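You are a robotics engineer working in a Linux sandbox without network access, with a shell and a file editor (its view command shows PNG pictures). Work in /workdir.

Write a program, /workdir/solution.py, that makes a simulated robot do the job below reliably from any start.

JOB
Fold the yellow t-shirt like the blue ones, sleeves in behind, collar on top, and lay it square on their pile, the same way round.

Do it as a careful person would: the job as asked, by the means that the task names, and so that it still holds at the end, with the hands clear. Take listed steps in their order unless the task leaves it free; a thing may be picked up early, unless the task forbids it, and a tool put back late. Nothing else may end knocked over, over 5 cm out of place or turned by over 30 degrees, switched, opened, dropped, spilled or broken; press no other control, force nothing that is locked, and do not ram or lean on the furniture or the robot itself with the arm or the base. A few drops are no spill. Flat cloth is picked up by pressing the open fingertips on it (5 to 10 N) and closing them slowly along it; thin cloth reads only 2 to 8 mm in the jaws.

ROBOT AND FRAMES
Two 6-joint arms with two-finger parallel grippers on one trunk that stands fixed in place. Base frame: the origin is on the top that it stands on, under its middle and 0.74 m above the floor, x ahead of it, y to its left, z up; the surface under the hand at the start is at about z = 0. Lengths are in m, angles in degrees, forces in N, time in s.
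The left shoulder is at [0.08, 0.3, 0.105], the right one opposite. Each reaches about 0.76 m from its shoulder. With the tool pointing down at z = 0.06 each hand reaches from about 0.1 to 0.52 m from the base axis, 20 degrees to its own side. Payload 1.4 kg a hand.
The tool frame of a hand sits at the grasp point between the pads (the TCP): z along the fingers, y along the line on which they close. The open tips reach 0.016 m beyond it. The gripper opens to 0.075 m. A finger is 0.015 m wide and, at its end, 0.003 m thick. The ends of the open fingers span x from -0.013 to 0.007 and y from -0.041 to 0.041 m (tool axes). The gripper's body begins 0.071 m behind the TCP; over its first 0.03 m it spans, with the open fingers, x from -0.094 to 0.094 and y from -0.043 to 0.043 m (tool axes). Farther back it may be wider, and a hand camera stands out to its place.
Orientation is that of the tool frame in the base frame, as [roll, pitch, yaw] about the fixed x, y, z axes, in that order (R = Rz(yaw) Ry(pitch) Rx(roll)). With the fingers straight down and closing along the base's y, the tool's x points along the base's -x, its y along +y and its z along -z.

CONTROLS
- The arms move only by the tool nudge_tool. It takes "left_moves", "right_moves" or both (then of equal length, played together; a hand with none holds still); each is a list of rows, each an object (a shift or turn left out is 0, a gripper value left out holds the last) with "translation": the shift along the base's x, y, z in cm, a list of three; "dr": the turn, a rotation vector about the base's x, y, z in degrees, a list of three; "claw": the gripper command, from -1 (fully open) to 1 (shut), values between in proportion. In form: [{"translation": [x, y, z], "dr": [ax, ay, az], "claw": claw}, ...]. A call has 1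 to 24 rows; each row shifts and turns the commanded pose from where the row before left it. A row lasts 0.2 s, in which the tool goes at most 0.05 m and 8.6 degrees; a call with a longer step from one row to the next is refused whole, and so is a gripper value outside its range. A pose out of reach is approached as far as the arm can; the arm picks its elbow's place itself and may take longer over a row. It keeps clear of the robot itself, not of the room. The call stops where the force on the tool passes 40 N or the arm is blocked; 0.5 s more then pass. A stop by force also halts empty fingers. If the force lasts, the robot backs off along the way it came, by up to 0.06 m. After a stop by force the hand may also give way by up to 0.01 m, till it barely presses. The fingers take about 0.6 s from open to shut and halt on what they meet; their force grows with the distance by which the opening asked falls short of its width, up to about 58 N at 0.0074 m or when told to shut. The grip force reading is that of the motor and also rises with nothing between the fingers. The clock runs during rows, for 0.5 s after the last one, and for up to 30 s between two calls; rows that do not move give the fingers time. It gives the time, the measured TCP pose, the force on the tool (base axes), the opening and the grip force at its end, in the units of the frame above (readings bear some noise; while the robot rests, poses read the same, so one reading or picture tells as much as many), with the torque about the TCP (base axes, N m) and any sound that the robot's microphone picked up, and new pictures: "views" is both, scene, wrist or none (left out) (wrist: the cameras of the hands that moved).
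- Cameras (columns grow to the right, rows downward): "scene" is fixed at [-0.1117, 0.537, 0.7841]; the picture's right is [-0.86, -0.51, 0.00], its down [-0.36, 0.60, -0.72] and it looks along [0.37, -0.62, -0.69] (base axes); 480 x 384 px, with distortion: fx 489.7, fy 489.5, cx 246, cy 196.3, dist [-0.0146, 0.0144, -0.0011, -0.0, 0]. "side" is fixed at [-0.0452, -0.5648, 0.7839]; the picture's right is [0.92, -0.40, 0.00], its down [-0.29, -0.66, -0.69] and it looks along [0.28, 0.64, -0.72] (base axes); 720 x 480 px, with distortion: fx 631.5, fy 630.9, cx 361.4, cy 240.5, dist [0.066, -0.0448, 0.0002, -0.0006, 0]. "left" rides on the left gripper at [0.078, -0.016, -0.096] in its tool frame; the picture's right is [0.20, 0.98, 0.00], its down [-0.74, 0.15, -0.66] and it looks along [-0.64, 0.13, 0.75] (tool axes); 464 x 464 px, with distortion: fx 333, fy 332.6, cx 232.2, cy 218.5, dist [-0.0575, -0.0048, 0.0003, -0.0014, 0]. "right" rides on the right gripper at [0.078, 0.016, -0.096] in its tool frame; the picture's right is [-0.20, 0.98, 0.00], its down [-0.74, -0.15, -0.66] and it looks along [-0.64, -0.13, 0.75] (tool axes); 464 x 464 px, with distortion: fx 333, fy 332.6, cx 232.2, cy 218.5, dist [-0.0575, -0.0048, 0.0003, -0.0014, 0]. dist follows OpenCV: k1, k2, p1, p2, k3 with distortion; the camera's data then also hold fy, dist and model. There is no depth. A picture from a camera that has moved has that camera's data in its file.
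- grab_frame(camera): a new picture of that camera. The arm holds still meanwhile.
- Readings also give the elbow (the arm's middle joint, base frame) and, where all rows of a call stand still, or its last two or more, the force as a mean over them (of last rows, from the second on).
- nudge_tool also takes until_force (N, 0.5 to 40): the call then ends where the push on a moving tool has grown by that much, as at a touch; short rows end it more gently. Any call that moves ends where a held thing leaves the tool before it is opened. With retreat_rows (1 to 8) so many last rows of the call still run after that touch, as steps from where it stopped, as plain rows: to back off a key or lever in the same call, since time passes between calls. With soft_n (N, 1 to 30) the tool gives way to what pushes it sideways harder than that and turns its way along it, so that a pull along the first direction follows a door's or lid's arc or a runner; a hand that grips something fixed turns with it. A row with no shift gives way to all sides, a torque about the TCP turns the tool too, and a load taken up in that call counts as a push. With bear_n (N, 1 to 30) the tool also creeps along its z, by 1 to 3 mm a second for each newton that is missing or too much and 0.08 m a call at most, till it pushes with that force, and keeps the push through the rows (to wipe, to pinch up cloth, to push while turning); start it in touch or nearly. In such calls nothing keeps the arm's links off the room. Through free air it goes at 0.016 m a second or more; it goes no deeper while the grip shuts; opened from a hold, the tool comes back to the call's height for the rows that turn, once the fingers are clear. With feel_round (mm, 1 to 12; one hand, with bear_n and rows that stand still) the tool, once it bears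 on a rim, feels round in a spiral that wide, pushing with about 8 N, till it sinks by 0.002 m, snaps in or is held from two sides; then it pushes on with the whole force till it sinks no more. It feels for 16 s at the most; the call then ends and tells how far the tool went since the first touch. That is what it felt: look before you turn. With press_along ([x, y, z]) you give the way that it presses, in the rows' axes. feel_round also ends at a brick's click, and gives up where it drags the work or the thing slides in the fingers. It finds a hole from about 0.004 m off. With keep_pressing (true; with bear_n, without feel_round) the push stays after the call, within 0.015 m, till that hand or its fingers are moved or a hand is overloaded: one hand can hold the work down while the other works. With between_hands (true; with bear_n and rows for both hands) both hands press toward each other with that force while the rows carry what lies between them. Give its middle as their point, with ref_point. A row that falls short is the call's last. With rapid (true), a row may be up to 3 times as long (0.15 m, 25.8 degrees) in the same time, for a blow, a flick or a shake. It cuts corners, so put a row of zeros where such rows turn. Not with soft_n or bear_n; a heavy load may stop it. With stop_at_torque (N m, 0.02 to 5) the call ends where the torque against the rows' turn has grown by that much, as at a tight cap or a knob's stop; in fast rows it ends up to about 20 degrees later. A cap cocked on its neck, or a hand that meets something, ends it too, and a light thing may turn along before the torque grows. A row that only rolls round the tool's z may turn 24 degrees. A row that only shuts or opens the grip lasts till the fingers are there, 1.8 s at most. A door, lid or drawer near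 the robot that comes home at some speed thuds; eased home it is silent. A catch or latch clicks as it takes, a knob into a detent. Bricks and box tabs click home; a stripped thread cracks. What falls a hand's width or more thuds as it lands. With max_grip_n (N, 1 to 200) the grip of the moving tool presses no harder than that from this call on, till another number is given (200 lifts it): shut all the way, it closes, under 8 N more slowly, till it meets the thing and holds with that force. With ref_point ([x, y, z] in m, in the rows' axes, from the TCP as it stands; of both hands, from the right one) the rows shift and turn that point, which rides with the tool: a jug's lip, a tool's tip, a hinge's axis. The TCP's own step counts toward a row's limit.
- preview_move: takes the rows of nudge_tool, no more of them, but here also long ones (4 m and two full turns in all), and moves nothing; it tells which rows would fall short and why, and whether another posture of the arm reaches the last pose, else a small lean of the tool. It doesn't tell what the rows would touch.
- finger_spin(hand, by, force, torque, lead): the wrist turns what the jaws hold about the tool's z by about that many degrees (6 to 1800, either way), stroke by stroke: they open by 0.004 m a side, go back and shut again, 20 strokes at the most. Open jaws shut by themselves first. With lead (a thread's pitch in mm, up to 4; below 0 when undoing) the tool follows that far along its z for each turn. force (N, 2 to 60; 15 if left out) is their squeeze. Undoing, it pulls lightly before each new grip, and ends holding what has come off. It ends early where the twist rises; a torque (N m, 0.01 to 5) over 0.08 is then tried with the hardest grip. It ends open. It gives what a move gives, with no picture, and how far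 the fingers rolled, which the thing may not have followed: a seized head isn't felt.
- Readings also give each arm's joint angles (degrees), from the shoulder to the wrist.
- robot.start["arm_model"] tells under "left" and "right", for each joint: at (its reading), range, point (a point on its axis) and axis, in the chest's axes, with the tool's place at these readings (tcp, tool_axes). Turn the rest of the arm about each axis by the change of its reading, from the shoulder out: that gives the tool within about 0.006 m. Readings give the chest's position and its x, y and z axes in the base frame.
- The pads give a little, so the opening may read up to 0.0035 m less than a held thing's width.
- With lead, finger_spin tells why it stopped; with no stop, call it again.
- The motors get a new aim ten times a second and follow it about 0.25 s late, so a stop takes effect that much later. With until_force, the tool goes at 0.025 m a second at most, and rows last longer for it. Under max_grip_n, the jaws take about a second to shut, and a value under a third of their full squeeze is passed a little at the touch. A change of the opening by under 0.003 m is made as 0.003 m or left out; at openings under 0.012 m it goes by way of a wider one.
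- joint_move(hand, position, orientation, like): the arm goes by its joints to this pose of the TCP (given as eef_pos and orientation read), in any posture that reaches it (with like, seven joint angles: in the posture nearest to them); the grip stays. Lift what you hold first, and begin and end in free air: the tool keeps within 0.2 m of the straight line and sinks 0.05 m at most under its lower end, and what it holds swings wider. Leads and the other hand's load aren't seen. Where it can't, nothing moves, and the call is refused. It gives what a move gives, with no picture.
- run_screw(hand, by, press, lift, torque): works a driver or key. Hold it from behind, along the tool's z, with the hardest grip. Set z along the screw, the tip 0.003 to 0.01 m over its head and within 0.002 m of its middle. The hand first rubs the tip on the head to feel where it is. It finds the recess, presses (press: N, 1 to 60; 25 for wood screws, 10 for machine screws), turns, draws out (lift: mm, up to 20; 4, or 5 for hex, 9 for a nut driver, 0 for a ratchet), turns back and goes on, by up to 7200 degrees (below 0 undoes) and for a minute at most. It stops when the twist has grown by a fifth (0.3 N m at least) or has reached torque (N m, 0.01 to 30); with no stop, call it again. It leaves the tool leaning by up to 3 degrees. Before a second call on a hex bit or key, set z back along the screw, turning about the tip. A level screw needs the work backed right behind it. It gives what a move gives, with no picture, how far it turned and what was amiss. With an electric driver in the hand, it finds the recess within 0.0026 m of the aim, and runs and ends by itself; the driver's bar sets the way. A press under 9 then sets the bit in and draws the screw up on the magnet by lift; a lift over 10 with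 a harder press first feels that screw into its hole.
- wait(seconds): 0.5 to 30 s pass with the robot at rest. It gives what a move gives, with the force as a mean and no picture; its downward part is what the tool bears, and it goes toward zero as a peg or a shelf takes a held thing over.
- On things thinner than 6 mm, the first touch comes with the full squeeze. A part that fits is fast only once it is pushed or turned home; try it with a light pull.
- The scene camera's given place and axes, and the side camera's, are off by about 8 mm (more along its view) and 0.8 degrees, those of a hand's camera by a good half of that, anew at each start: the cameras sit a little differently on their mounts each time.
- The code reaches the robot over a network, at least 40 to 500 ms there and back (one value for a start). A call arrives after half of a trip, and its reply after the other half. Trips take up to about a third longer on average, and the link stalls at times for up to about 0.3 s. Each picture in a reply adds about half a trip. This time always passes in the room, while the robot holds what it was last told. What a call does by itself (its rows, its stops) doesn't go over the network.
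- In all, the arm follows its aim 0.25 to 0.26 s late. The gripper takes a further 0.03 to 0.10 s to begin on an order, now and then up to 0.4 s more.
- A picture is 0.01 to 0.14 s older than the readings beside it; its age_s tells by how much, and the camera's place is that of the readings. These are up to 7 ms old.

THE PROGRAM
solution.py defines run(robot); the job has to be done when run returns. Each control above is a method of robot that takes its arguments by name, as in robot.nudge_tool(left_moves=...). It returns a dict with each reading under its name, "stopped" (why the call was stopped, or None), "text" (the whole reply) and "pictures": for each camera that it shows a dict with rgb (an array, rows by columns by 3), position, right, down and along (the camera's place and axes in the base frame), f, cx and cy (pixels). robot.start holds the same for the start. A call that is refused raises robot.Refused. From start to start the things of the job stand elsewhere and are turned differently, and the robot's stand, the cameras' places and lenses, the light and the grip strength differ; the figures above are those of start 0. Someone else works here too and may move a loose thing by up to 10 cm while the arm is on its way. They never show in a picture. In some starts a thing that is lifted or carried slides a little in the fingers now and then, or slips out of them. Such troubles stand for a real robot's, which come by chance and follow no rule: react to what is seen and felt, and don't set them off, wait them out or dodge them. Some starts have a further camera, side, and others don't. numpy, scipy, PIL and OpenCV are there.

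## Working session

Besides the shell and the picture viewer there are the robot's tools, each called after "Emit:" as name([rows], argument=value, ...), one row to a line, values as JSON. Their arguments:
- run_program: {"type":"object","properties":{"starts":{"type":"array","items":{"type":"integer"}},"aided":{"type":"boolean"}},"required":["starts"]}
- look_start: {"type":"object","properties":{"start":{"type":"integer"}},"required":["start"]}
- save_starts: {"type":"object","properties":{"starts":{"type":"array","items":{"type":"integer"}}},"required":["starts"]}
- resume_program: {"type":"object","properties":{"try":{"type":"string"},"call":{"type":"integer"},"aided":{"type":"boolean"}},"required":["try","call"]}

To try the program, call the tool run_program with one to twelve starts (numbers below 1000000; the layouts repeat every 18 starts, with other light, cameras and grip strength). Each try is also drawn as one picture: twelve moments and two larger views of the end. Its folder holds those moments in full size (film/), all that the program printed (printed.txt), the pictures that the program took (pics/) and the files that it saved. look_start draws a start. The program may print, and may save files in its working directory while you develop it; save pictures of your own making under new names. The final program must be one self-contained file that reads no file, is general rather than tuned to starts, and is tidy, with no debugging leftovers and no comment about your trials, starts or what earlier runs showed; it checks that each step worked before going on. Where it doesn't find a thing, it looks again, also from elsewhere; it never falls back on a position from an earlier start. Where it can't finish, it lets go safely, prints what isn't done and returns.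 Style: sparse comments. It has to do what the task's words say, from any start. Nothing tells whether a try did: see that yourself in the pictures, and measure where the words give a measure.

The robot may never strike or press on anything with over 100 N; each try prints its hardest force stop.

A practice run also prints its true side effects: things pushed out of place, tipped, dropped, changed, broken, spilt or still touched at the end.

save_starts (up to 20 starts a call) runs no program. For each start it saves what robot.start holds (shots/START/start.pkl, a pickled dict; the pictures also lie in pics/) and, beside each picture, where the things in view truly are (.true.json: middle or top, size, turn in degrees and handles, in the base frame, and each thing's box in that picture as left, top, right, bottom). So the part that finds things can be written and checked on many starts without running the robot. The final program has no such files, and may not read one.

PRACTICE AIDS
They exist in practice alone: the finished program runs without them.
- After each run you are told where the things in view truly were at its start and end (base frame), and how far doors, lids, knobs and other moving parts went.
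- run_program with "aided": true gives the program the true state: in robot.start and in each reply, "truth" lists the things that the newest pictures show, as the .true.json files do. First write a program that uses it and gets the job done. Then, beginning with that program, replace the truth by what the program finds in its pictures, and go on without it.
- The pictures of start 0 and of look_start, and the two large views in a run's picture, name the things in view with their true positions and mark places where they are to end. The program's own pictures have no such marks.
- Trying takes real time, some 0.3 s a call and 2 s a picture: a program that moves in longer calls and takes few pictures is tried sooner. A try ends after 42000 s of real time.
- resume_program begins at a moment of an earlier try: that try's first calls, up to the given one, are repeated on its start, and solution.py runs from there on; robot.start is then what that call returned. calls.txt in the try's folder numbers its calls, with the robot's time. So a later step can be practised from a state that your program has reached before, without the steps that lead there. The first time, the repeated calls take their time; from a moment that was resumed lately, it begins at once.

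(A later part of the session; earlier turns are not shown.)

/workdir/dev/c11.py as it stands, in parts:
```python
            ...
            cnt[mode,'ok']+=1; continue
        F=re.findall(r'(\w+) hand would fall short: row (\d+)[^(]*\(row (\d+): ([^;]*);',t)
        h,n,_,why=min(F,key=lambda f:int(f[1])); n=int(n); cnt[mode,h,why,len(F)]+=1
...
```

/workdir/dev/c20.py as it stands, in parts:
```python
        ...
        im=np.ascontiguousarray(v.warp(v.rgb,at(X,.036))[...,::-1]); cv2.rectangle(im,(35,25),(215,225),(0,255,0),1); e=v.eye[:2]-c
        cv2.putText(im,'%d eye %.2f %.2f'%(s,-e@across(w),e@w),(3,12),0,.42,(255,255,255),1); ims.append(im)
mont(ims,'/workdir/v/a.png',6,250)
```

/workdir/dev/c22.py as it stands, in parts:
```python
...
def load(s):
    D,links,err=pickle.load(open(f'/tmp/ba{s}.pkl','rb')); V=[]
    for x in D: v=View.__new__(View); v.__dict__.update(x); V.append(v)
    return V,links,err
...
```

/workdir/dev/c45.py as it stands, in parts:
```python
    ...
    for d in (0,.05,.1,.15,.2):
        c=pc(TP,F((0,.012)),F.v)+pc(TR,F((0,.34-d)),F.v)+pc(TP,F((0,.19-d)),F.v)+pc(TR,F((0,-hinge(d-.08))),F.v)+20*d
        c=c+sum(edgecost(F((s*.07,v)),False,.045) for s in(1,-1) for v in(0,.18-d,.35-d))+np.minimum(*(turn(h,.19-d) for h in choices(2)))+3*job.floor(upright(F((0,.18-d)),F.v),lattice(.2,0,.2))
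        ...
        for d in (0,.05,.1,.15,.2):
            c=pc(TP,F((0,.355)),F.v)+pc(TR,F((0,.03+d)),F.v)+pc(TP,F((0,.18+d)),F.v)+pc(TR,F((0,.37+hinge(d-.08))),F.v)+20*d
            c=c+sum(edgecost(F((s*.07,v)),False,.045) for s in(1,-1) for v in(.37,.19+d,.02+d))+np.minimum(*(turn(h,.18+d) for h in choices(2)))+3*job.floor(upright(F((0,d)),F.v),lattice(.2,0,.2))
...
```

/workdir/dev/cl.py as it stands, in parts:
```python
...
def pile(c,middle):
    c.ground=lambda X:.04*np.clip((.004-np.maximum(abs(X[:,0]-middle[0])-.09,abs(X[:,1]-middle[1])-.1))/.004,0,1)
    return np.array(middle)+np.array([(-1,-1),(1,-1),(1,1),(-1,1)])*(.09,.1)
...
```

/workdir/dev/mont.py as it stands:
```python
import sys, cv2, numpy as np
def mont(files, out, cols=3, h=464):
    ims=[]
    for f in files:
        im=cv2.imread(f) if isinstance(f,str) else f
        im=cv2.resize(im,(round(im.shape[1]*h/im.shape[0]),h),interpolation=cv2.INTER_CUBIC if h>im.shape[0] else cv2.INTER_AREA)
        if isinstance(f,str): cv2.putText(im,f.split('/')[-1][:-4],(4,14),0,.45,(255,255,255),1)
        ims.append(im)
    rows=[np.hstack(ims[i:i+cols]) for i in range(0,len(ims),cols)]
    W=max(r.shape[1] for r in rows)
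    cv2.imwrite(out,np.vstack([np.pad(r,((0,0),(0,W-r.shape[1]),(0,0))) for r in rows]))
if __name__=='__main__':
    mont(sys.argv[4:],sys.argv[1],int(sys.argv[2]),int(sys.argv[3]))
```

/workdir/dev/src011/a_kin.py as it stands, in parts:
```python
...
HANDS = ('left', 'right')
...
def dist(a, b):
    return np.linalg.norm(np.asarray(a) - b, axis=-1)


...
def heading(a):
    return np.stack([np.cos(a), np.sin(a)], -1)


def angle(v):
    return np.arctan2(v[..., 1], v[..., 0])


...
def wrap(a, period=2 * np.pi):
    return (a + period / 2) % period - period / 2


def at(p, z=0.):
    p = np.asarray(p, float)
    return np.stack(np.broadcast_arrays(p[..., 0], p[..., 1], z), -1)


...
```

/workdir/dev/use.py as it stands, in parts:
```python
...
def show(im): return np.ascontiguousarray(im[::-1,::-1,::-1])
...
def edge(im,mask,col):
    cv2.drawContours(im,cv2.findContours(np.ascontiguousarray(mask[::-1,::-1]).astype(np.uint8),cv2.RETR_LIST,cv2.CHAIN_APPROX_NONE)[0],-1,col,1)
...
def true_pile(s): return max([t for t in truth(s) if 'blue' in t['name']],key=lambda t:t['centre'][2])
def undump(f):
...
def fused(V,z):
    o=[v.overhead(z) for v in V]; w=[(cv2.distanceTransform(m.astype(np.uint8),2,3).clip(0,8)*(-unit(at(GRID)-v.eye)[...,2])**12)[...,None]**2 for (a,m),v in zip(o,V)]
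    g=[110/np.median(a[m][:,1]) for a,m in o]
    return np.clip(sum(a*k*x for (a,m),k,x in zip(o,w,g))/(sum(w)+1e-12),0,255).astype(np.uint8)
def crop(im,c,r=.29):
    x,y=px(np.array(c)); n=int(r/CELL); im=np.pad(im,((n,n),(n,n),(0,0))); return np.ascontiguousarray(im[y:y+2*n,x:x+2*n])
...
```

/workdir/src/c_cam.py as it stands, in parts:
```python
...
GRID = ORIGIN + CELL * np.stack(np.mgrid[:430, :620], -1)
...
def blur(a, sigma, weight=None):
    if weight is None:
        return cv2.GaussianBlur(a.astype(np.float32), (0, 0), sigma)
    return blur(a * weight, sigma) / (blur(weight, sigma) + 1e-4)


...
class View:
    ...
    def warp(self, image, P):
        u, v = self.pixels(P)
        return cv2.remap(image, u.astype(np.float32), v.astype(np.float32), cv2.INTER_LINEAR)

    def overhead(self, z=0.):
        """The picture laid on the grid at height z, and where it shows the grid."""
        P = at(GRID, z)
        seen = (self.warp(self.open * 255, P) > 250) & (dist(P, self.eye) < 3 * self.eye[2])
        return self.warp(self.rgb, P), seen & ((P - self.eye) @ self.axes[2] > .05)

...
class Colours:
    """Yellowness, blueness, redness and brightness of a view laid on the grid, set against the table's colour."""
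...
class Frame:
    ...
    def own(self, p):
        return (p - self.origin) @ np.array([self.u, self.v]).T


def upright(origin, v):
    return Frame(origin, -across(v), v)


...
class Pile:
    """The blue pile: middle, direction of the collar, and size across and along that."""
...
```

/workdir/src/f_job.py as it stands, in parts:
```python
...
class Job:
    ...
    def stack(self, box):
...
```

```bash
cd /workdir; ls /tmp/pair*; sed -i 's/-hinge(d-.08)/-hinge(d-float(os.environ.get("FREE",.08)))/; s/.37+hinge(d-.08)/.37+hinge(d-float(os.environ.get("FREE",.08)))/' dev/c45.py; (ALT=1 FREE=0.02 python3 dev/c45.py; cp v/a.png v/b.png) & (sleep 1; ALT=1 python3 dev/c45.py > /tmp/o2.txt); wait; echo; cat /tmp/o2.txt
```

```text
/tmp/pair0.npy
/tmp/pair1.npy
/tmp/pair_.14_30_20.npy
/tmp/pair_.14_30_45.npy
/tmp/pair_.14_44_35.npy
/tmp/pairs0.npy
/tmp/pairs1.npy
0 (0.22 -0.18  105)  72 d-4 pa14 fl18 si32 pi8 |   (0.30 0.06  150)  79 d-5 pa49 fl20 si5 pi5
1 (0.35 0.17   60)  17 d4 pa15 fl1 si1 pi0 |   (0.26 -0.10  120)  27 d-3 pa16 fl3 si8 pi0
2 (0.25 -0.16  105)  41 d-4 pa13 fl9 si11 pi8 |   (0.40 -0.19  330)  47 d3 pa25 fl8 si9 pi4
3 (0.31 -0.19  300)  35 d4 pa18 fl7 si2 pi7 |   (0.29 0.12   30)  38 d0 pa11 fl9 si9 pi8
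4 (0.33 0.16   45)  17 d2 pa15 fl2 si1 pi0 |   (0.39 0.26   90)  31 d3 pa17 fl7 si4 pi3
5 (0.35 0.13   45)  11 d2 pa9 fl0 si1 pi0 |   (0.31 0.16  120)  26 d1 pa15 fl4 si8 pi0
6 (0.33 0.10   30)   8 d1 pa7 fl0 si2 pi0 |   (0.36 0.16   75)  13 d3 pa9 fl1 si3 pi0
7 (0.31 -0.18   90)  18 d-4 pa11 fl2 si5 pi0 |   (0.30 -0.09  120)  23 d-3 pa8 fl6 si1 pi8
8 (0.30 0.20   60)  31 d4 pa17 fl7 si4 pi3 |   (0.28 -0.15  105)  35 d-4 pa15 fl7 si4 pi8
9 (0.32 0.19   60)  13 d4 pa11 fl0 si2 pi0 |   (0.34 0.15  255)  18 d-4 pa16 fl1 si0 pi0
10 (0.35 -0.15  105)  15 d-5 pa14 fl0 si1 pi0 |   (0.36 -0.11  330)  17 d1 pa14 fl0 si3 pi0
11 (0.32 0.15   45)  19 d2 pa18 fl2 si0 pi0 |   (0.38 0.24   90)  26 d3 pa15 fl5 si5 pi0
12 (0.32 -0.13  315)  33 d1 pa19 fl4 si2 pi7 |   (0.28 -0.10  120)  39 d-2 pa18 fl9 si4 pi8
13 (0.35 -0.13  105)  10 d-4 pa10 fl0 si0 pi0 |   (0.39 -0.12  270)  14 d2 pa13 fl0 si2 pi0
14 (0.43 0.18  240)  25 d-5 pa16 fl2 si7 pi0 |   (0.26 -0.01  210)  27 d1 pa8 fl16 si3 pi0
15 (0.31 -0.19   90)  18 d-4 pa11 fl1 si6 pi0 |   (0.30 -0.09  120)  23 d-3 pa8 fl6 si1 pi8
16 (0.33 -0.15  105)  17 d-5 pa17 fl0 si0 pi0 |   (0.36 -0.11  330)  23 d1 pa19 fl0 si3 pi0
17 (0.34 -0.15  315)  20 d2 pa20 fl0 si1 pi0 |   (0.31 -0.18   90)  22 d-4 pa15 fl1 si5 pi0

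0 (0.22 -0.18  105)  75 d-4 pa17 fl18 si32 pi8 |   (0.23 0.14  255)  78 d-4 pa28 fl16 si26 pi8
1 (0.35 0.16   60)  16 d3 pa15 fl1 si1 pi0 |   (0.26 -0.10  120)  26 d-2 pa15 fl3 si8 pi0
2 (0.29 -0.21  300)  40 d3 pa21 fl3 si8 pi8 |   (0.26 -0.17  105)  40 d-5 pa13 fl9 si10 pi8
3 (0.30 -0.19  300)  33 d3 pa15 fl6 si6 pi6 |   (0.29 0.11   30)  36 d1 pa11 fl10 si6 pi8
4 (0.31 0.16   45)  14 d2 pa13 fl1 si1 pi0 |   (0.39 0.26   90)  31 d3 pa18 fl7 si4 pi3
5 (0.33 0.13   45)   9 d2 pa8 fl0 si1 pi0 |   (0.31 0.16  120)  25 d1 pa14 fl4 si8 pi0
6 (0.32 0.09   30)   8 d1 pa6 fl0 si2 pi0 |   (0.34 0.20   60)  13 d3 pa10 fl2 si0 pi0
7 (0.30 -0.19   90)  17 d-5 pa10 fl1 si6 pi0 |   (0.31 -0.09  120)  23 d-3 pa8 fl6 si1 pi8
8 (0.30 0.21   60)  25 d3 pa13 fl8 si4 pi0 |   (0.29 -0.15  105)  31 d-5 pa13 fl8 si3 pi8
9 (0.31 0.16   45)  11 d2 pa11 fl0 si1 pi0 |   (0.34 0.15  255)  18 d-4 pa16 fl1 si0 pi0
10 (0.32 -0.15  105)  13 d-5 pa13 fl0 si0 pi0 |   (0.33 -0.14  315)  16 d2 pa15 fl0 si1 pi0
11 (0.32 0.15   45)  13 d2 pa11 fl2 si0 pi0 |   (0.38 0.24   90)  26 d3 pa15 fl5 si5 pi0
12 (0.31 -0.15  315)  25 d2 pa14 fl3 si1 pi7 |   (0.28 -0.09  120)  38 d-4 pa17 fl9 si4 pi8
13 (0.35 -0.13  105)  10 d-4 pa10 fl0 si0 pi0 |   (0.39 -0.12  270)  15 d2 pa13 fl0 si2 pi0
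14 (0.43 0.18  240)  25 d-5 pa16 fl2 si7 pi0 |   (0.30 0.15  120)  26 d2 pa11 fl12 si3 pi0
15 (0.30 -0.20   90)  17 d-5 pa10 fl1 si6 pi0 |   (0.31 -0.09  120)  23 d-3 pa8 fl6 si1 pi8
16 (0.32 -0.15  105)  16 d-5 pa15 fl0 si0 pi0 |   (0.32 -0.15  315)  22 d2 pa21 fl0 si0 pi0
17 (0.32 -0.15  315)  18 d2 pa18 fl0 si0 pi0 |   (0.31 -0.18   90)  21 d-4 pa14 fl1 si5 pi0
```

```bash
cd /workdir; cat dev/c40.py; python3 dev/c40.py 016 200
```

```text
# side lays aligned: hands along the bottom
exec(open('/workdir/dev/use.py').read())
import re
run=sys.argv[1]; H=int(sys.argv[2]); ims=[]
for f in sorted(glob.glob(f'/workdir/runs/{run}_start*/log.txt')):
    s=f.split('start')[1].split('/')[0]; L=open(f).read().split('NOTE ')
    for n in range(len(L)-2):
        if 'SIDE LAY' not in L[n+1] or 'PAIR' in L[n+1] or 'TIPS' in L[n+1] or 'MISSED' in L[n+1]: continue
        rig,V,d=undump(f.replace('log.txt',f'step{n+1}.pkl'))
        if len(d['anchors'])<2: continue
        (a,A),(b,B)=d['anchors']; im=show(fused(V,rig.ground(GRID)+.006))
        sl=[l for l in L[n+1].split('\n') if l.startswith('SIDE LAY')][-1]; pl=[l for l in L[n+1].split('\n') if l.startswith('plan')][-1]
        for p in (A,B): cv2.circle(im,tuple(px(p).tolist()),4,(255,255,255),1)
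        u=unit(B-A); v=across(u)*np.sign(across(u)@(d['centre']-A)); o=(A+B)/2+.2*v
        M=cv2.getAffineTransform(np.float32([px(o),px(o+.25*u),px(o+.25*v)]),np.float32([(H/2,H/2),(H,H/2),(H/2,0)]))
        im=cv2.warpAffine(cv2.GaussianBlur(im,(0,0),.5),M,(H,H)); ar=float(L[n+2].split('area ')[1].split()[0]) if 'area ' in L[n+2] else 0
        a0=L[n+1].split('area ')[1].split()[0][2:]
        cv2.putText(im,'%s.%d %s>%.3f sp%.3f st%s'%(s,n+1,a0,ar,dist(A,B),pl.split('strain ')[1][2:]),(2,11),0,.38,(255,255,255),1); ims.append((ar,im))
print(len(ims)); ims=[im for _,im in sorted(ims,key=lambda x:-x[0])][int(os.environ.get('A',0)):int(os.environ.get('B',99))]
mont(ims,'/workdir/v/a.png',int(os.environ.get('C',9)),H)
47
```

View /workdir/v/a.png

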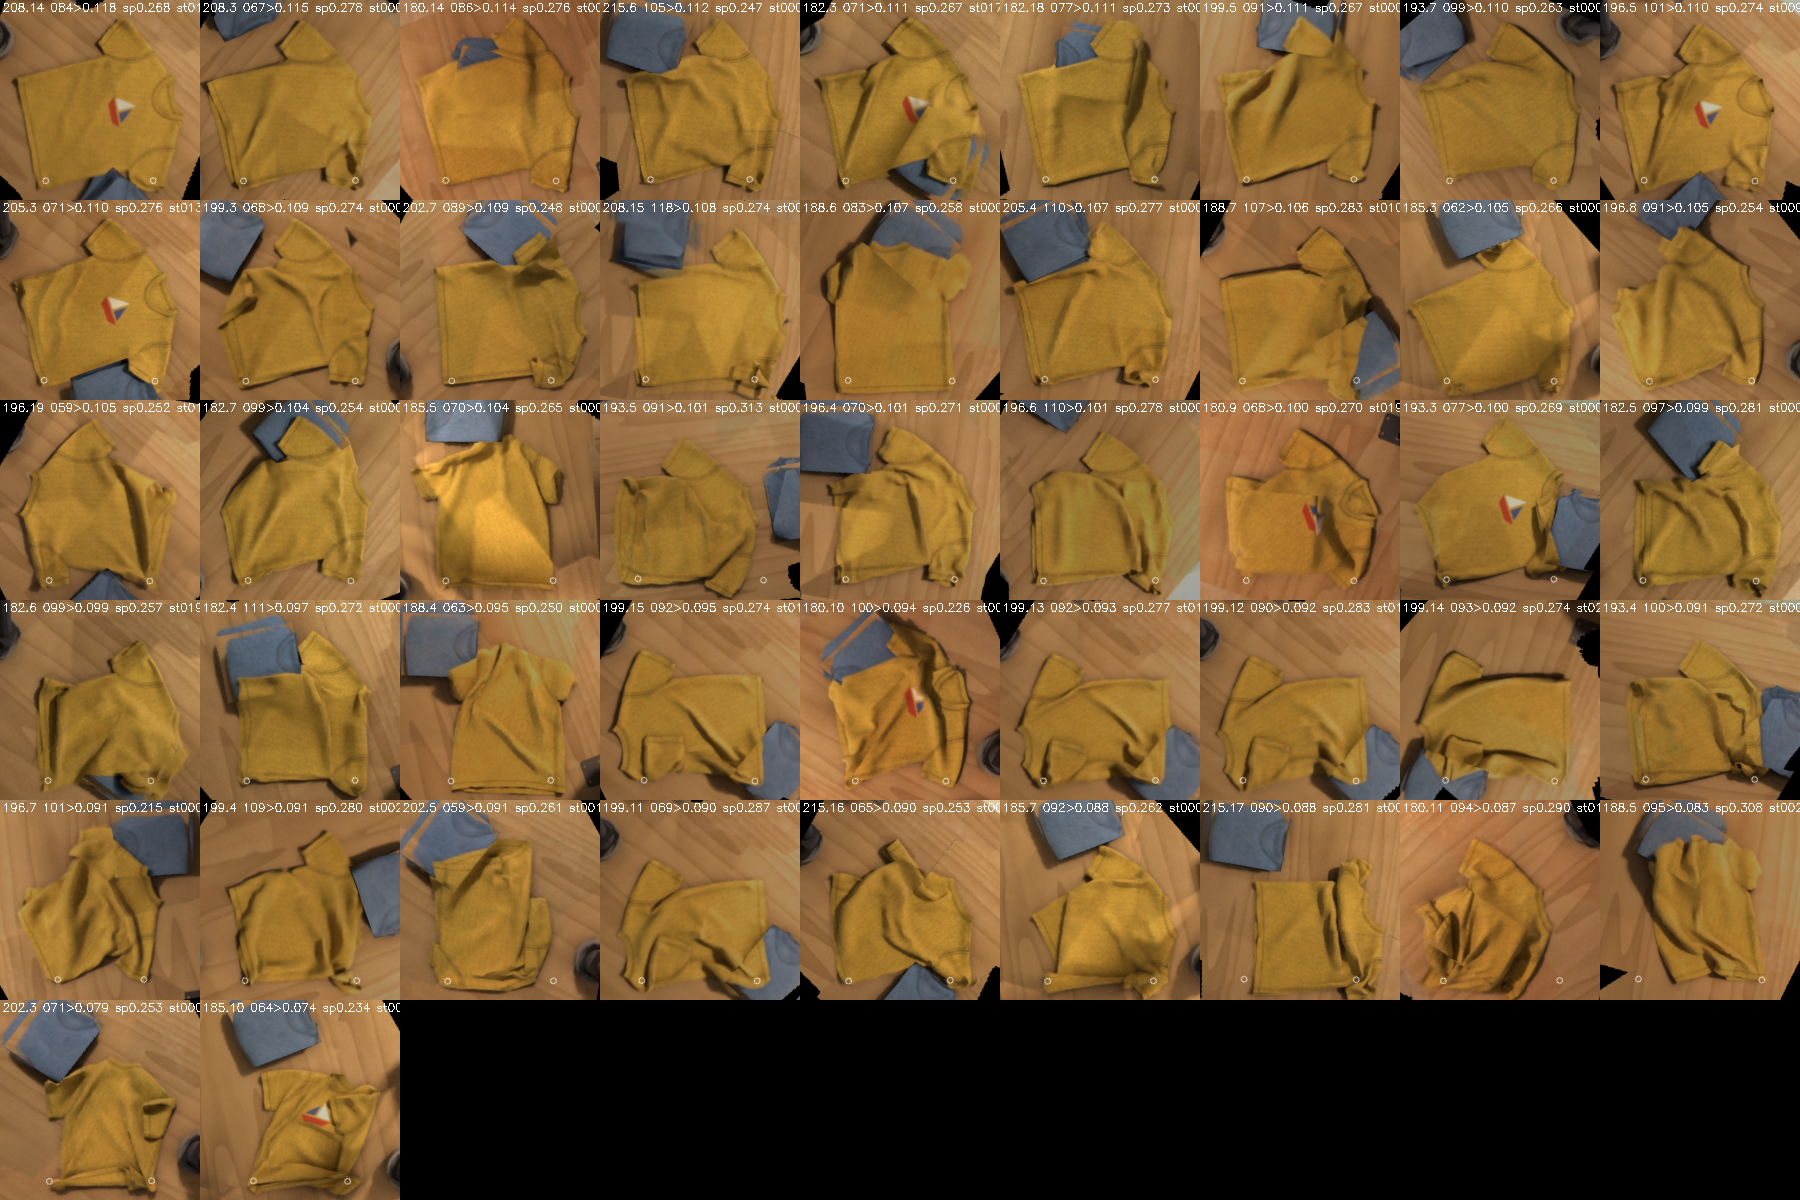

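```bash
cd /workdir; cat runs/016_start*/log.txt | grep PREVIEW | sed 's/.*PREVIEW //; s/row [0-9, ]*(row [0-9]*: / /; s/;.*//' | sort | uniq -c | sort -rn | head; grep -h -B1 PREVIEW runs/016_start*/log.txt | grep -A1 'margin 0.026' | grep -v '^--' | sed 's/array//g; s/plan //; s/margin 0.026//; s/hand would fall short//; s/no clear posture.*//; s/the arm would meet//' | paste - - | cut -c1-290 | awk 'NR%2' | head -24; grep -h -B8 LOST runs/016_start180/log.txt | cut -c1-260
```

```text
     30 right hand would fall short:  the arm would meet the robot's body
     28 left hand would fall short:  the arm would meet the robot's body
     15 left hand would fall short:  joint 4 at its end (1 is at the shoulder)
      7 right hand would fall short:  joint 4 at its end (1 is at the shoulder)
      6 right hand would fall short:  joint 2 at its end (1 is at the shoulder)
      5 left hand would fall short:  the arm would meet the other arm
      3 right hand would fall short:  the arm can't take that pose from this posture
      3 right hand would fall short:  joint 1 at its end (1 is at the shoulder)
      3 left hand would fall short:  joint 5 at its end (1 is at the shoulder)
      2 right hand would fall short:  joint 4, 5 at its end (1 is at the shoulder)
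{'left': (([ 0.062, -0.128]), 37.0), 'right': (([ 0.25, -0.21]), 37.0)}  cost 194 clear 0.020 1 tilt 0.01 jump 120 miss 0.017 at 11 strain 0.013	  PREVIEW right : row 16, 17, 18, 19 (row 16: joint 4 at its end (1 is at the shoulder); short by 0.07 m and 72.0 degrees; another posture of the
{'left': (([0.296, 0.274]), -85.0), 'right': (([0.068, 0.134]), -36.0)}  cost 133 clear 0.012 1 tilt 0.02 jump 31 miss 0.001 at 14 strain 0.000	  PREVIEW right : row 8, 9 (row 8:  the robot's body; short by 0.029 m and 17.0 degrees; another posture of the arm reaches the last pose)
{'left': (([0.296, 0.274]), -85.0), 'right': (([0.068, 0.134]), -36.0)}  cost 182 clear 0.014 1 tilt 0.05 jump 25 miss 0.002 at 14 strain 0.000	  PREVIEW right : row 11 (row 11:  the robot's body; short by 0.043 m and 14.0 degrees; another posture of the arm reaches the last pose)
{'left': (([0.27 , 0.244]), -53.0), 'right': (([0.078, 0.158]), -53.0)}  cost 205 clear 0.009 1 tilt 0.01 jump 54 miss 0.008 at 13 strain 0.008	  PREVIEW right : row 6, 7, 8 (row 6:  the robot's body; short by 0.025 m and 2.0 degrees; another posture of the arm reaches the last pose)
{'left': (([0.27 , 0.244]), -53.0), 'right': (([0.078, 0.158]), -53.0)}  cost 255 clear 0.011 1 tilt 0.06 jump 31 miss 0.006 at 4 strain 0.003	  PREVIEW right : row 6, 7, 8 (row 6:  the robot's body; short by 0.025 m and 2.0 degrees; another posture of the arm reaches the last pose)
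{'left': (([ 0.142, -0.022]), -14.0), 'right': (([ 0.186, -0.236]), 51.0)}  cost 139 clear 0.023 1 tilt 0.00 jump 23 miss 0.020 at 13 strain 0.015	  PREVIEW left : row 17 (row 17: joint 4 at its end (1 is at the shoulder); short by 0.053 m and 19.0 degrees; another posture of the arm reach
{'left': (([0.102, 0.01 ]), -11.0), 'right': (([ 0.19, -0.26]), 56.0)}  cost 87 clear 0.023 1 tilt 0.00 jump 20 miss 0.001 at 14 strain 0.000	  PREVIEW left : row 9 (row 9:  the robot's body; short by 0.013 m and 2.0 degrees; another posture of the arm reaches the last pose)
{'left': (([ 0.502, -0.132]), 158.0), 'right': (([ 0.292, -0.314]), 110.0)}  cost 270 clear 0.026 1 tilt 0.01 jump 147 miss 0.031 at 11 strain 0.023	  PREVIEW right : row 15, 16, 17, 18, 19, 20, 21, 22, 23, 24 (row 15: joint 2 at its end (1 is at the shoulder); short by 0.049 m and 49.0 de
{'left': (([0.33, 0.21]), -118.0), 'right': (([ 0.54 , -0.002]), -172.0)}  cost 255 clear 0.028 1 tilt 0.00 jump 146 miss 0.027 at 16 strain 0.025	  PREVIEW left : row 16 (row 16: joint 4 at its end (1 is at the shoulder); short by 0.053 m and 19.0 degrees; another posture of the arm reach
{'left': (([0.33, 0.21]), -118.0), 'right': (([ 0.54 , -0.002]), -172.0)}  cost 156 clear 0.038 1 tilt 0.00 jump 134 miss 0.017 at 12 strain 0.010	  PREVIEW left : row 16, 17 (row 16: joint 5 at its end (1 is at the shoulder); short by 0.061 m and 66.0 degrees; another posture of the arm r
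{'left': (([ 0.522, -0.022]), -173.0), 'right': (([ 0.44 , -0.302]), 137.0)}  cost 240 clear 0.030 1 tilt 0.00 jump 143 miss 0.025 at 16 strain 0.024	  PREVIEW right : row 15, 16, 17, 18, 19, 20, 21, 22, 23, 24 (row 15: the arm can't take that pose from this posture; short by 0.105 m and 6
{'left': (([ 0.522, -0.022]), -173.0), 'right': (([ 0.44 , -0.302]), 137.0)}  cost 160 clear 0.033 1 tilt 0.00 jump 140 miss 0.019 at 15 strain 0.015	  PREVIEW right : row 17, 18, 19, 20, 21, 22, 23, 24 (row 17: joint 2 at its end (1 is at the shoulder); short by 0.085 m and 93.0 degrees; 
{'left': (([0.1 , 0.05]), -15.0), 'right': (([ 0.178, -0.226]), 54.0)}  cost 240 clear 0.024 1 tilt 0.00 jump 140 miss 0.023 at 11 strain 0.006	  PREVIEW right : row 15, 16, 17, 18, 19 (row 15: joint 4 at its end (1 is at the shoulder); short by 0.073 m and 86.0 degrees; another posture of
  10532 + 11s t=679.1 n=7 l [0.27  0.082 0.344] F[-1  0 -1] op 0.0750 0 r [ 0.199 -0.092  0.391] F[-2  1 -2] op 0.0748 0 
  10544 +  9s t=682.4 n=7 l [0.163 0.079 0.38 ] F[2 1 2] op 0.0750 0 r [ 0.295 -0.1    0.366] F[-1 -1 -2] op 0.0748 0 
CARRY True
plan {'left': (array([0.371, 0.013]), 100.0), 'right': (array([ 0.244, -0.026]), 100.0)} margin 0.012 cost 159 clear 0.010 1 tilt 0.00 jump 14 miss 0.001 at 22 strain 0.001
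  10563 + 13s t=691.3 n=24 l [0.28  0.088 0.224] F[1 0 1] op 0.0454 0 r [ 0.266 -0.025  0.194] F[-1 -4 -1] op 0.0450 0 
  10576 + 18s t=695.3 n=16 l [0.362 0.041 0.094] F[0 0 4] op 0.0456 1 r [ 0.222 -0.027  0.041] F[ 0 -3  0] op 0.0448 0 
  10594 +110s t=699.3 n=12 l [0.361 0.049 0.071] F[ 0  2 -1] op 0.0130 58 r [ 0.223 -0.009  0.03 ] F[ 1 -3 -2] op 0.0022 46 
  10704 +101s t=703.8 n=24 l [0.34  0.163 0.236] F[0 0 0] op 0.0000 44 r [0.195 0.098 0.206] F[0 0 0] op 0.0022 46 stopped in row 15 (left hand): the held thing left the tool; the commanded pose is now the measured one
LOST
```

```bash
cd /workdir; python3 - <<'E'
import pickle
for s,n in ((193,12),(208,7),(208,5),(208,3)):
    d=pickle.load(open(f'runs/016_start{s}/step{n}.pkl','rb')); print(d['truth'])
print([t for t in d['all'] if 'blue' in t['name']][:1])
E
python3 dev/c46.py 016 300 182:12 202:11 188:11 208:7 193:11,12
```

```text
{'name': 'yellow t-shirt', 'centre': [0.318, 0.234, 0.054], 'corners': [[0.221, 0.174, 0.066], [0.427, 0.16, 0.016], [0.434, 0.303, 0.031], [0.232, 0.31, 0.059]], 'top_z': 0.08, 'own_corners': [[0.372, 0.253, 0.043], [0.315, 0.153, 0.029], [0.382, 0.264, 0.057], [0.386, 0.211, 0.042]], 'lies_open': 0.3, 'neck': [0.431, 0.211, 0.019]}
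{'name': 'yellow t-shirt', 'centre': [0.476, 0.221, 0.05], 'corners': [[0.444, 0.326, 0.063], [0.354, 0.17, 0.054], [0.513, 0.093, 0.057], [0.579, 0.278, 0.03]], 'top_z': 0.077, 'own_corners': [[0.528, 0.165, 0.048], [0.397, 0.189, 0.044], [0.481, 0.167, 0.042], [0.439, 0.144, 0.045]], 'lies_open': 0.31, 'neck': [0.423, 0.11, 0.042]}
{'name': 'yellow t-shirt', 'centre': [0.308, -0.108, 0.008], 'corners': [[0.174, 0.064, 0.007], [0.105, -0.053, 0.004], [0.406, -0.266, 0.009], [0.49, -0.164, 0.002]], 'top_z': 0.033, 'own_corners': [[0.162, -0.009, 0.012], [0.16, 0.024, 0.016], [0.353, -0.19, 0.023], [0.42, -0.123, 0.015]], 'lies_open': 0.49, 'neck': [0.459, -0.201, 0.002]}
{'name': 'yellow t-shirt', 'centre': [0.308, -0.113, 0.004], 'corners': [[0.221, 0.105, 0.013], [0.072, -0.116, 0.006], [0.27, -0.344, 0.014], [0.496, 0.019, 0.002]], 'top_z': 0.023, 'own_corners': [[0.081, -0.109, 0.012], [0.221, 0.105, 0.013], [0.496, 0.019, 0.002], [0.27, -0.344, 0.014]], 'lies_open': 0.95, 'neck': [0.453, -0.21, 0.002]}
[{'name': 'folded blue t-shirt', 'centre': [0.451, 0.195, 0.03], 'size': [0.18, 0.199, 0.02], 'yaw': 157.0, 'tilt': 0, 'foot_top_z': [0.02, 0.041]}]
```

View /workdir/v/a.png

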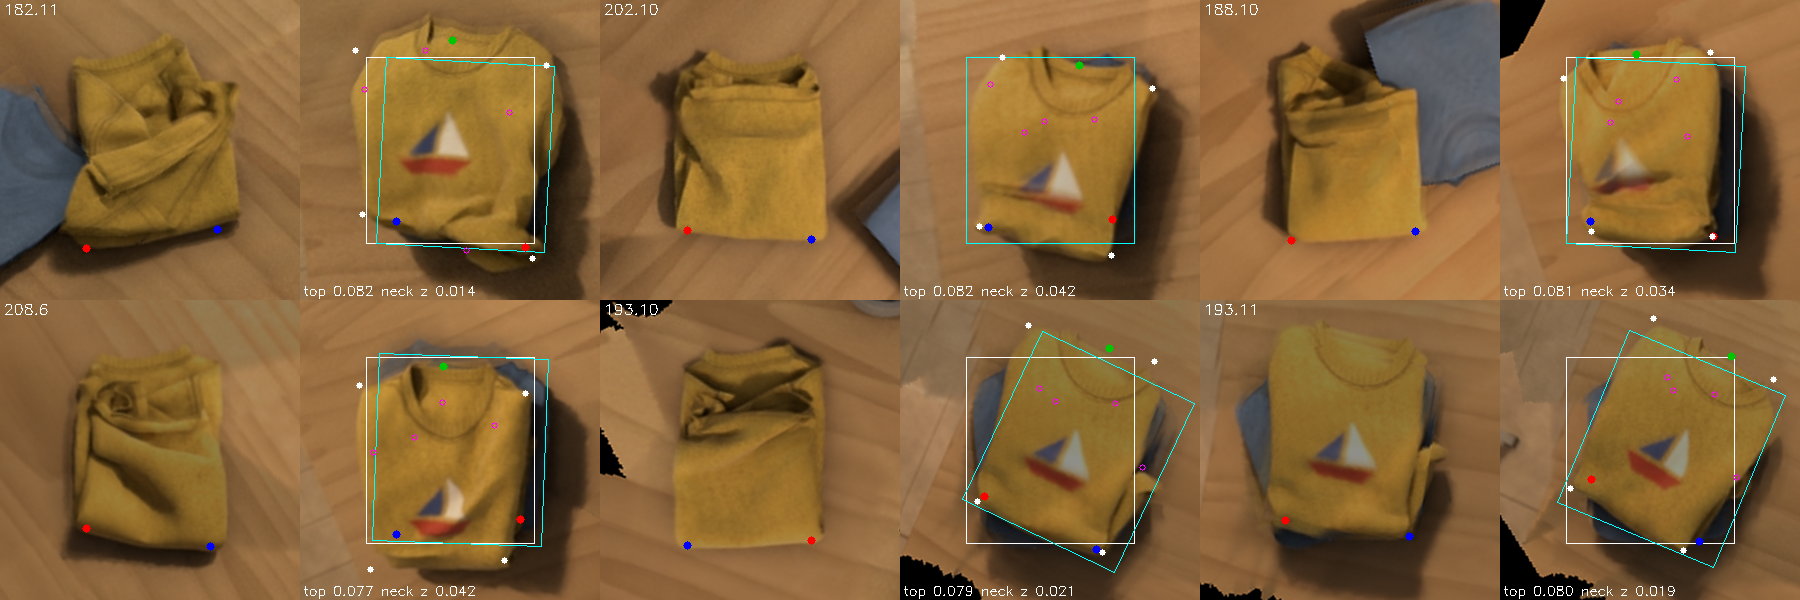

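```bash
cd /workdir; python3 dev/c41.py 016 2>&1 | cut -c1-220 | head -40; python3 - <<'E'
import pickle,numpy as np
for n in range(13):
    d=pickle.load(open(f'/workdir/runs/016_start193/step{n}.pkl','rb')); print(n,[(t['centre'],t['yaw']) for t in d['all'] if 'blue' in t['name']], d['pile'][0].round(3), np.degrees(np.arctan2(*d['pile'][1][::-1])).round()-90)
E
awk '/^NOTE 10 /{p=1} /^NOTE 11 /{p=0} p' runs/016_start193/log.txt | cut -c1-175
```

```text
180 6:PAIR+MISS top 22/-4 low 12/0 g[1] r[13, 16] | 7:PAIR top 4/-2 low 2/0 g[2] r[18] | 12: top 45/22 low 0/0 g[11] r[20]
182 5:SIDE top 10/1 low 4/0 g[19 29] r[25, 27] | 6:SIDE top 7/-2 low 0/0 g[10  2] r[6, -2] | 15: top 24/6 low 26/4 g[0] r[14]
185 
188 12:CARR+MISS top 27/12 low 26/11 g[-1 -1] r[0, -2]
193 3:SIDE top 7/4 low 0/0 g[16 45] r[3, 21] | 4:SIDE top 18/14 low 8/3 g[19 33] r[3, 21] | 5:SIDE top 10/4 low 0/0 g[ 3 16] r[10, 29]
196 11:HALF+MISS top 13/3 low 0/1 g[24 32] r[15, 20]
199 
202 16: top 30/-13 low 13/-3 g[-2] r[11]
205 4:SIDE top 38/7 low 12/2 g[8 1] r[22, 32] | 6:FOLD top 3/-1 low 3/-1 g[3] r[18] | 7:HALF top 1/-3 low 0/0 g[ 4 16] r[11, 23] | 11:CARR top 20/5 low 19/5 g[14  0] r[-2, 0]
208 8:CARR top 96/26 low 58/15 g[1 2] r[-2, 0] | 9:CARR top 5/4 low 8/3 g[ 7 -2] r[-2, 0] | 15:SIDE top 7/0 low 6/0 g[12  3] r[31, 30]
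212 
215 11:CARR+MISS top 11/8 low 10/6 g[ 2 10] r[]
0 [] [0.315 0.221] -92.0
1 [] [0.315 0.221] -92.0
2 [([0.319, 0.223, 0.03], -88.0), ([0.325, 0.228, 0.01], -91.0)] [0.315 0.221] -92.0
3 [([0.313, 0.228, 0.03], -84.0), ([0.325, 0.228, 0.01], -91.0)] [0.315 0.221] -92.0
4 [([0.299, 0.24, 0.033], -70.0), ([0.332, 0.232, 0.01], -88.0)] [0.315 0.221] -92.0
5 [([0.304, 0.249, 0.03], -66.0), ([0.332, 0.232, 0.01], -88.0)] [0.315 0.221] -92.0
6 [([0.304, 0.249, 0.03], -66.0), ([0.332, 0.232, 0.01], -88.0)] [0.315 0.221] -92.0
7 [([0.304, 0.249, 0.03], -66.0), ([0.332, 0.232, 0.01], -88.0)] [0.315 0.221] -92.0
8 [([0.304, 0.249, 0.03], -66.0)] [0.315 0.221] -92.0
9 [([0.304, 0.249, 0.03], -66.0), ([0.332, 0.232, 0.01], -88.0)] [0.315 0.221] -92.0
10 [] [0.315 0.221] -92.0
11 [([0.304, 0.249, 0.03], -66.0), ([0.332, 0.232, 0.01], -88.0)] [0.315 0.229] -89.0
12 [([0.304, 0.249, 0.03], -66.0), ([0.332, 0.232, 0.01], -88.0)] [0.315 0.229] -89.0
NOTE 10 views 4 hidden 0 cpu 75 (0.28, 0.048)
BOX [0.154 0.202] filled 0.99 jut 0.010 wrinkles 82
  7710 + 16s t=441.3 n=14 l [0.264 0.146 0.382] F[ 0 -1  0] op 0.0750 0 r [0.297 0.055 0.354] F[-2 -2 -3] op 0.0750 0 
  7727 + 11s t=444.7 n=8 l [0.374 0.249 0.35 ] F[-1 -1 -1] op 0.0750 0 r [ 0.228 -0.044  0.395] F[1 2 2] op 0.0750 0 
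PILE MOVED [0.315 0.221] [0.315 0.229] [ 1.    -0.026] [1.    0.024]
CARRY True
plan {'left': (array([0.302, 0.019]), -161.0), 'right': (array([ 0.35 , -0.105]), -161.0)} margin 0.012 cost 102 clear 0.012 1 tilt 0.00 jump 14 miss 0.002 at 32 strain 0.001
  7746 + 16s t=452.5 n=24 l [0.328 0.075 0.183] F[2 0 1] op 0.0450 0 r [ 0.291 -0.097  0.182] F[0 1 1] op 0.0447 0 
  7762 + 16s t=455.6 n=12 l [0.29  0.015 0.057] F[-1  1  0] op 0.0450 0 r [ 0.338 -0.118  0.05 ] F[0 1 1] op 0.0447 0 
  7778 +168s t=459.6 n=12 l [0.284 0.011 0.036] F[ 2  1 -1] op 0.0048 37 r [ 0.335 -0.12   0.031] F[ 0 -1 -2] op 0.0049 51 
  7946 +218s t=465.7 n=24 l [0.269 0.1   0.273] F[ 1 -3  4] op 0.0047 37 r [ 0.294 -0.047  0.262] F[-3  0 -3] op 0.0047 51 
  8163 +226s t=471.5 n=24 l [0.288 0.298 0.108] F[ 5 -2  2] op 0.0042 60 r [0.281 0.15  0.108] F[0 2 0] op 0.0046 50 
  8390 +100s t=474.7 n=11 l [0.226 0.295 0.19 ] F[-1  1 -2] op 0.0452 0 r [0.224 0.147 0.173] F[ 2  3 -1] op 0.0451 0 
  8490 + 18s t=480.9 n=24 l [0.241 0.196 0.312] F[ 0  1 -2] op 0.0750 0 r [0.248 0.032 0.313] F[4 3 4] op 0.0746 0 
  8508 + 11s t=484.1 n=12 l [0.281 0.169 0.388] F[1 1 0] op 0.0750 0 r [ 0.253 -0.012  0.376] F[2 2 3] op 0.0746 0 
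  8520 + 11s t=487.6 n=8 l [0.376 0.25  0.351] F[-1 -1 -2] op 0.0750 0 r [0.297 0.058 0.357] F[-2 -1 -3] op 0.0746 0 
  8532 + 11s t=491.2 n=7 l [0.314 0.295 0.389] F[1 0 2] op 0.0750 0 r [0.179 0.117 0.341] F[-1 -2 -2] op 0.0746 0 
  8544 + 12s t=495.0 n=8 l [0.368 0.371 0.365] F[-1 -2 -4] op 0.0750 0 r [ 0.155 -0.001  0.342] F[1 0 2] op 0.0746 0 
```

```bash
cd /workdir; cat > dev/c48.py <<'E'
exec(open('/workdir/dev/use.py').read())
ims=[]
for a in sys.argv[1:]:
    s,n=a.split(':'); rig,V,d=undump(f'/workdir/runs/016_start{s}/step{n}.pkl'); B=sorted([x for x in d['all'] or [] if 'blue' in x['name']],key=lambda x:-x['centre'][2])
    c=rig.pile.middle; k=0
    for v in sorted(V,key=lambda v:-v.overhead(.038)[1][dist(GRID,c)<.14].mean())[:3]:
        G=c+.001*(150-np.stack(np.mgrid[:300,:300],-1)); im=np.ascontiguousarray(v.warp(v.rgb,at(G,.038))[...,::-1])
        for b,col in zip(B,[(255,255,255),(0,0,255)]):
            P=upright(np.array(b['centre'][:2]),heading(np.radians(b['yaw']+90)))
            for q in np.array([(-1,-1),(1,-1),(1,1),(-1,1)])*(.09,.0995): cv2.circle(im,tuple((150-(P(q)-c)*1000)[::-1].round().astype(int).tolist()),2,col,-1)
        cv2.putText(im,a+' eye %.2f %.2f'%tuple(v.eye[:2]-c),(3,14),0,.5,(255,255,255),1); ims.append(im)
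mont(ims,'/workdir/v/a.png',6,300)
E
python3 dev/c48.py 193:5 193:9 208:6 205:7 188:10 182:11
```

```text
(no output)
```

View /workdir/v/a.png

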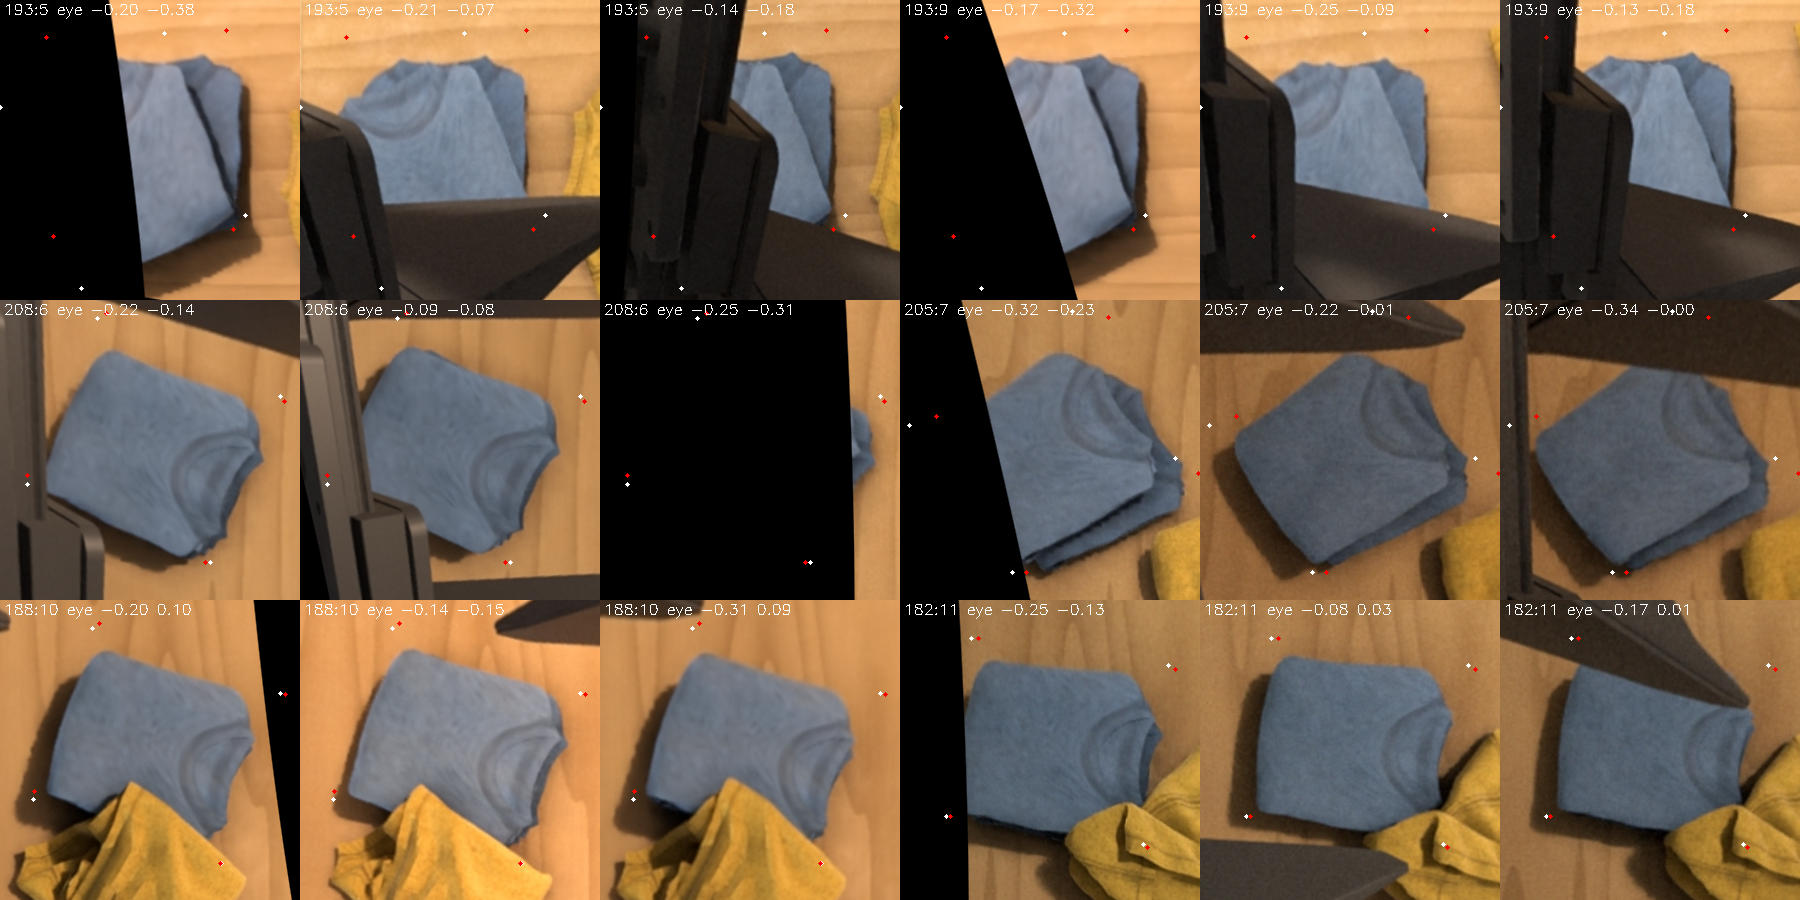

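```bash
cd /workdir; cat > dev/c49.py <<'E'
exec(open('/workdir/dev/use.py').read())
def err(P,t):
    T=upright(np.array(t['centre'][:2]),heading(np.radians(t['yaw']+90))); return np.r_[1000*T.own(P.middle),np.degrees(wrap(angle(P.way)-angle(T.v)))]
if __name__=='__main__':
  E=[]; np.set_printoptions(precision=1)
  for L in range(18):
    rig,V,d=undump(glob.glob(f'/workdir/runs/01[23]_start{L}/*.pkl')[0]); V=[v for v in V if v.name in HANDS and v.eye[2]>.4]; P=Pile(V,rig.table); t=true_pile(L)
    e=err(P,t); T=upright(np.array(t['centre'][:2]),heading(np.radians(t['yaw']+90))); w=1000*(P.middle-T.origin); E.append(np.r_[e,w]); print(L,len(V),e,w,P.size*1000)
  print(np.mean(E,0),np.std(E,0))
E
python3 dev/c49.py
```

```text
0 4 [-0.8 -1.2 -3. ] [0.2 1.4] [154.1 181.5]
1 6 [ 0.3 -4.8 -1. ] [-0.3  4.8] [152.9 177.9]
2 4 [ 2.2  0.8 -1.5] [-2.3 -0.6] [152.9 180.9]
3 4 [-5.7 -7.7 -2. ] [9.6 0.2] [150.7 177.4]
4 4 [-3.8 -0.9 -2. ] [3.9 0.5] [150.7 177. ]
5 4 [ 7.9 -0.2 -1.5] [-6.2  4.9] [153.8 178.7]
6 4 [-4.  -3.  -1.5] [ 4.9 -0.9] [149.  178.9]
7 4 [  2.1 -12.2  -2.5] [-8.2  9.2] [152.9 177.8]
8 4 [ 2.8 -4.3 -2. ] [-1.3  4.9] [153.1 177.3]
9 4 [-5.8 -2.9 -2.5] [ 4.8 -4.4] [155.5 179.3]
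10 4 [15.8  4.8 -3. ] [-16.4   1.8] [156.6 183.8]
11 4 [ 5.  -0.2 -2. ] [-5. -0.] [154.2 177.1]
12 4 [-3.9  1.9 -2.5] [ 3.2 -3. ] [155.1 179.6]
13 4 [ 2.7 -8.1 -2. ] [-8. -3.] [154.2 177.1]
14 6 [-6.2 -4.8 87. ] [-5.8  5.3] [175.  155.7]
15 4 [-3.6 -7.8 -2. ] [-1.8  8.4] [151.2 178.5]
16 4 [ 6.5 -3.6 -2. ] [-6.9  2.6] [151.8 179. ]
17 4 [-7.4  2.1 -4.5] [ 7.2 -2.7] [154.2 182.3]
[ 0.2 -2.9  2.8 -1.6  1.6] [ 5.9  4.2 20.4  6.4  3.8]
```

```bash
cd /workdir; python3 - <<'E'
exec(open('/workdir/dev/use.py').read())
print(pickle.load(open('runs/016_start212/step0.pkl','rb'))['pile'])
ims=[]
for L in (14,10,7,17,0,5):
    rig,V,d=undump(glob.glob(f'/workdir/runs/01[23]_start{L}/*.pkl')[0]); V=[v for v in V if v.name in HANDS and v.eye[2]>.4]; P=Pile(V,rig.table); t=true_pile(L); c=np.array(t['centre'][:2])
    M=[Colours(v,.036) for v in V]; blue=[(m.blue>.03)&m.seen for m in M]
    band=sum((blur(m.light,1,k)-blur(m.light,5,k))*k for m,k in zip(M,blue))/(sum(blue)+.01)
    a=show(fused(V,.036)); edge(a,P.mask,(255,255,255)); b=show(np.repeat(np.clip(128+900*band,0,255).astype(np.uint8)[...,None],3,2))
    ims+=[cv2.resize(crop(i,c,.14),(300,300),interpolation=cv2.INTER_CUBIC) for i in (a,b)]
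mont(ims,'v/a.png',6,300)
E
```

```text
(array([0.24 , 0.413]), array([-0.131,  0.991]), array([0.178, 0.153]))
```

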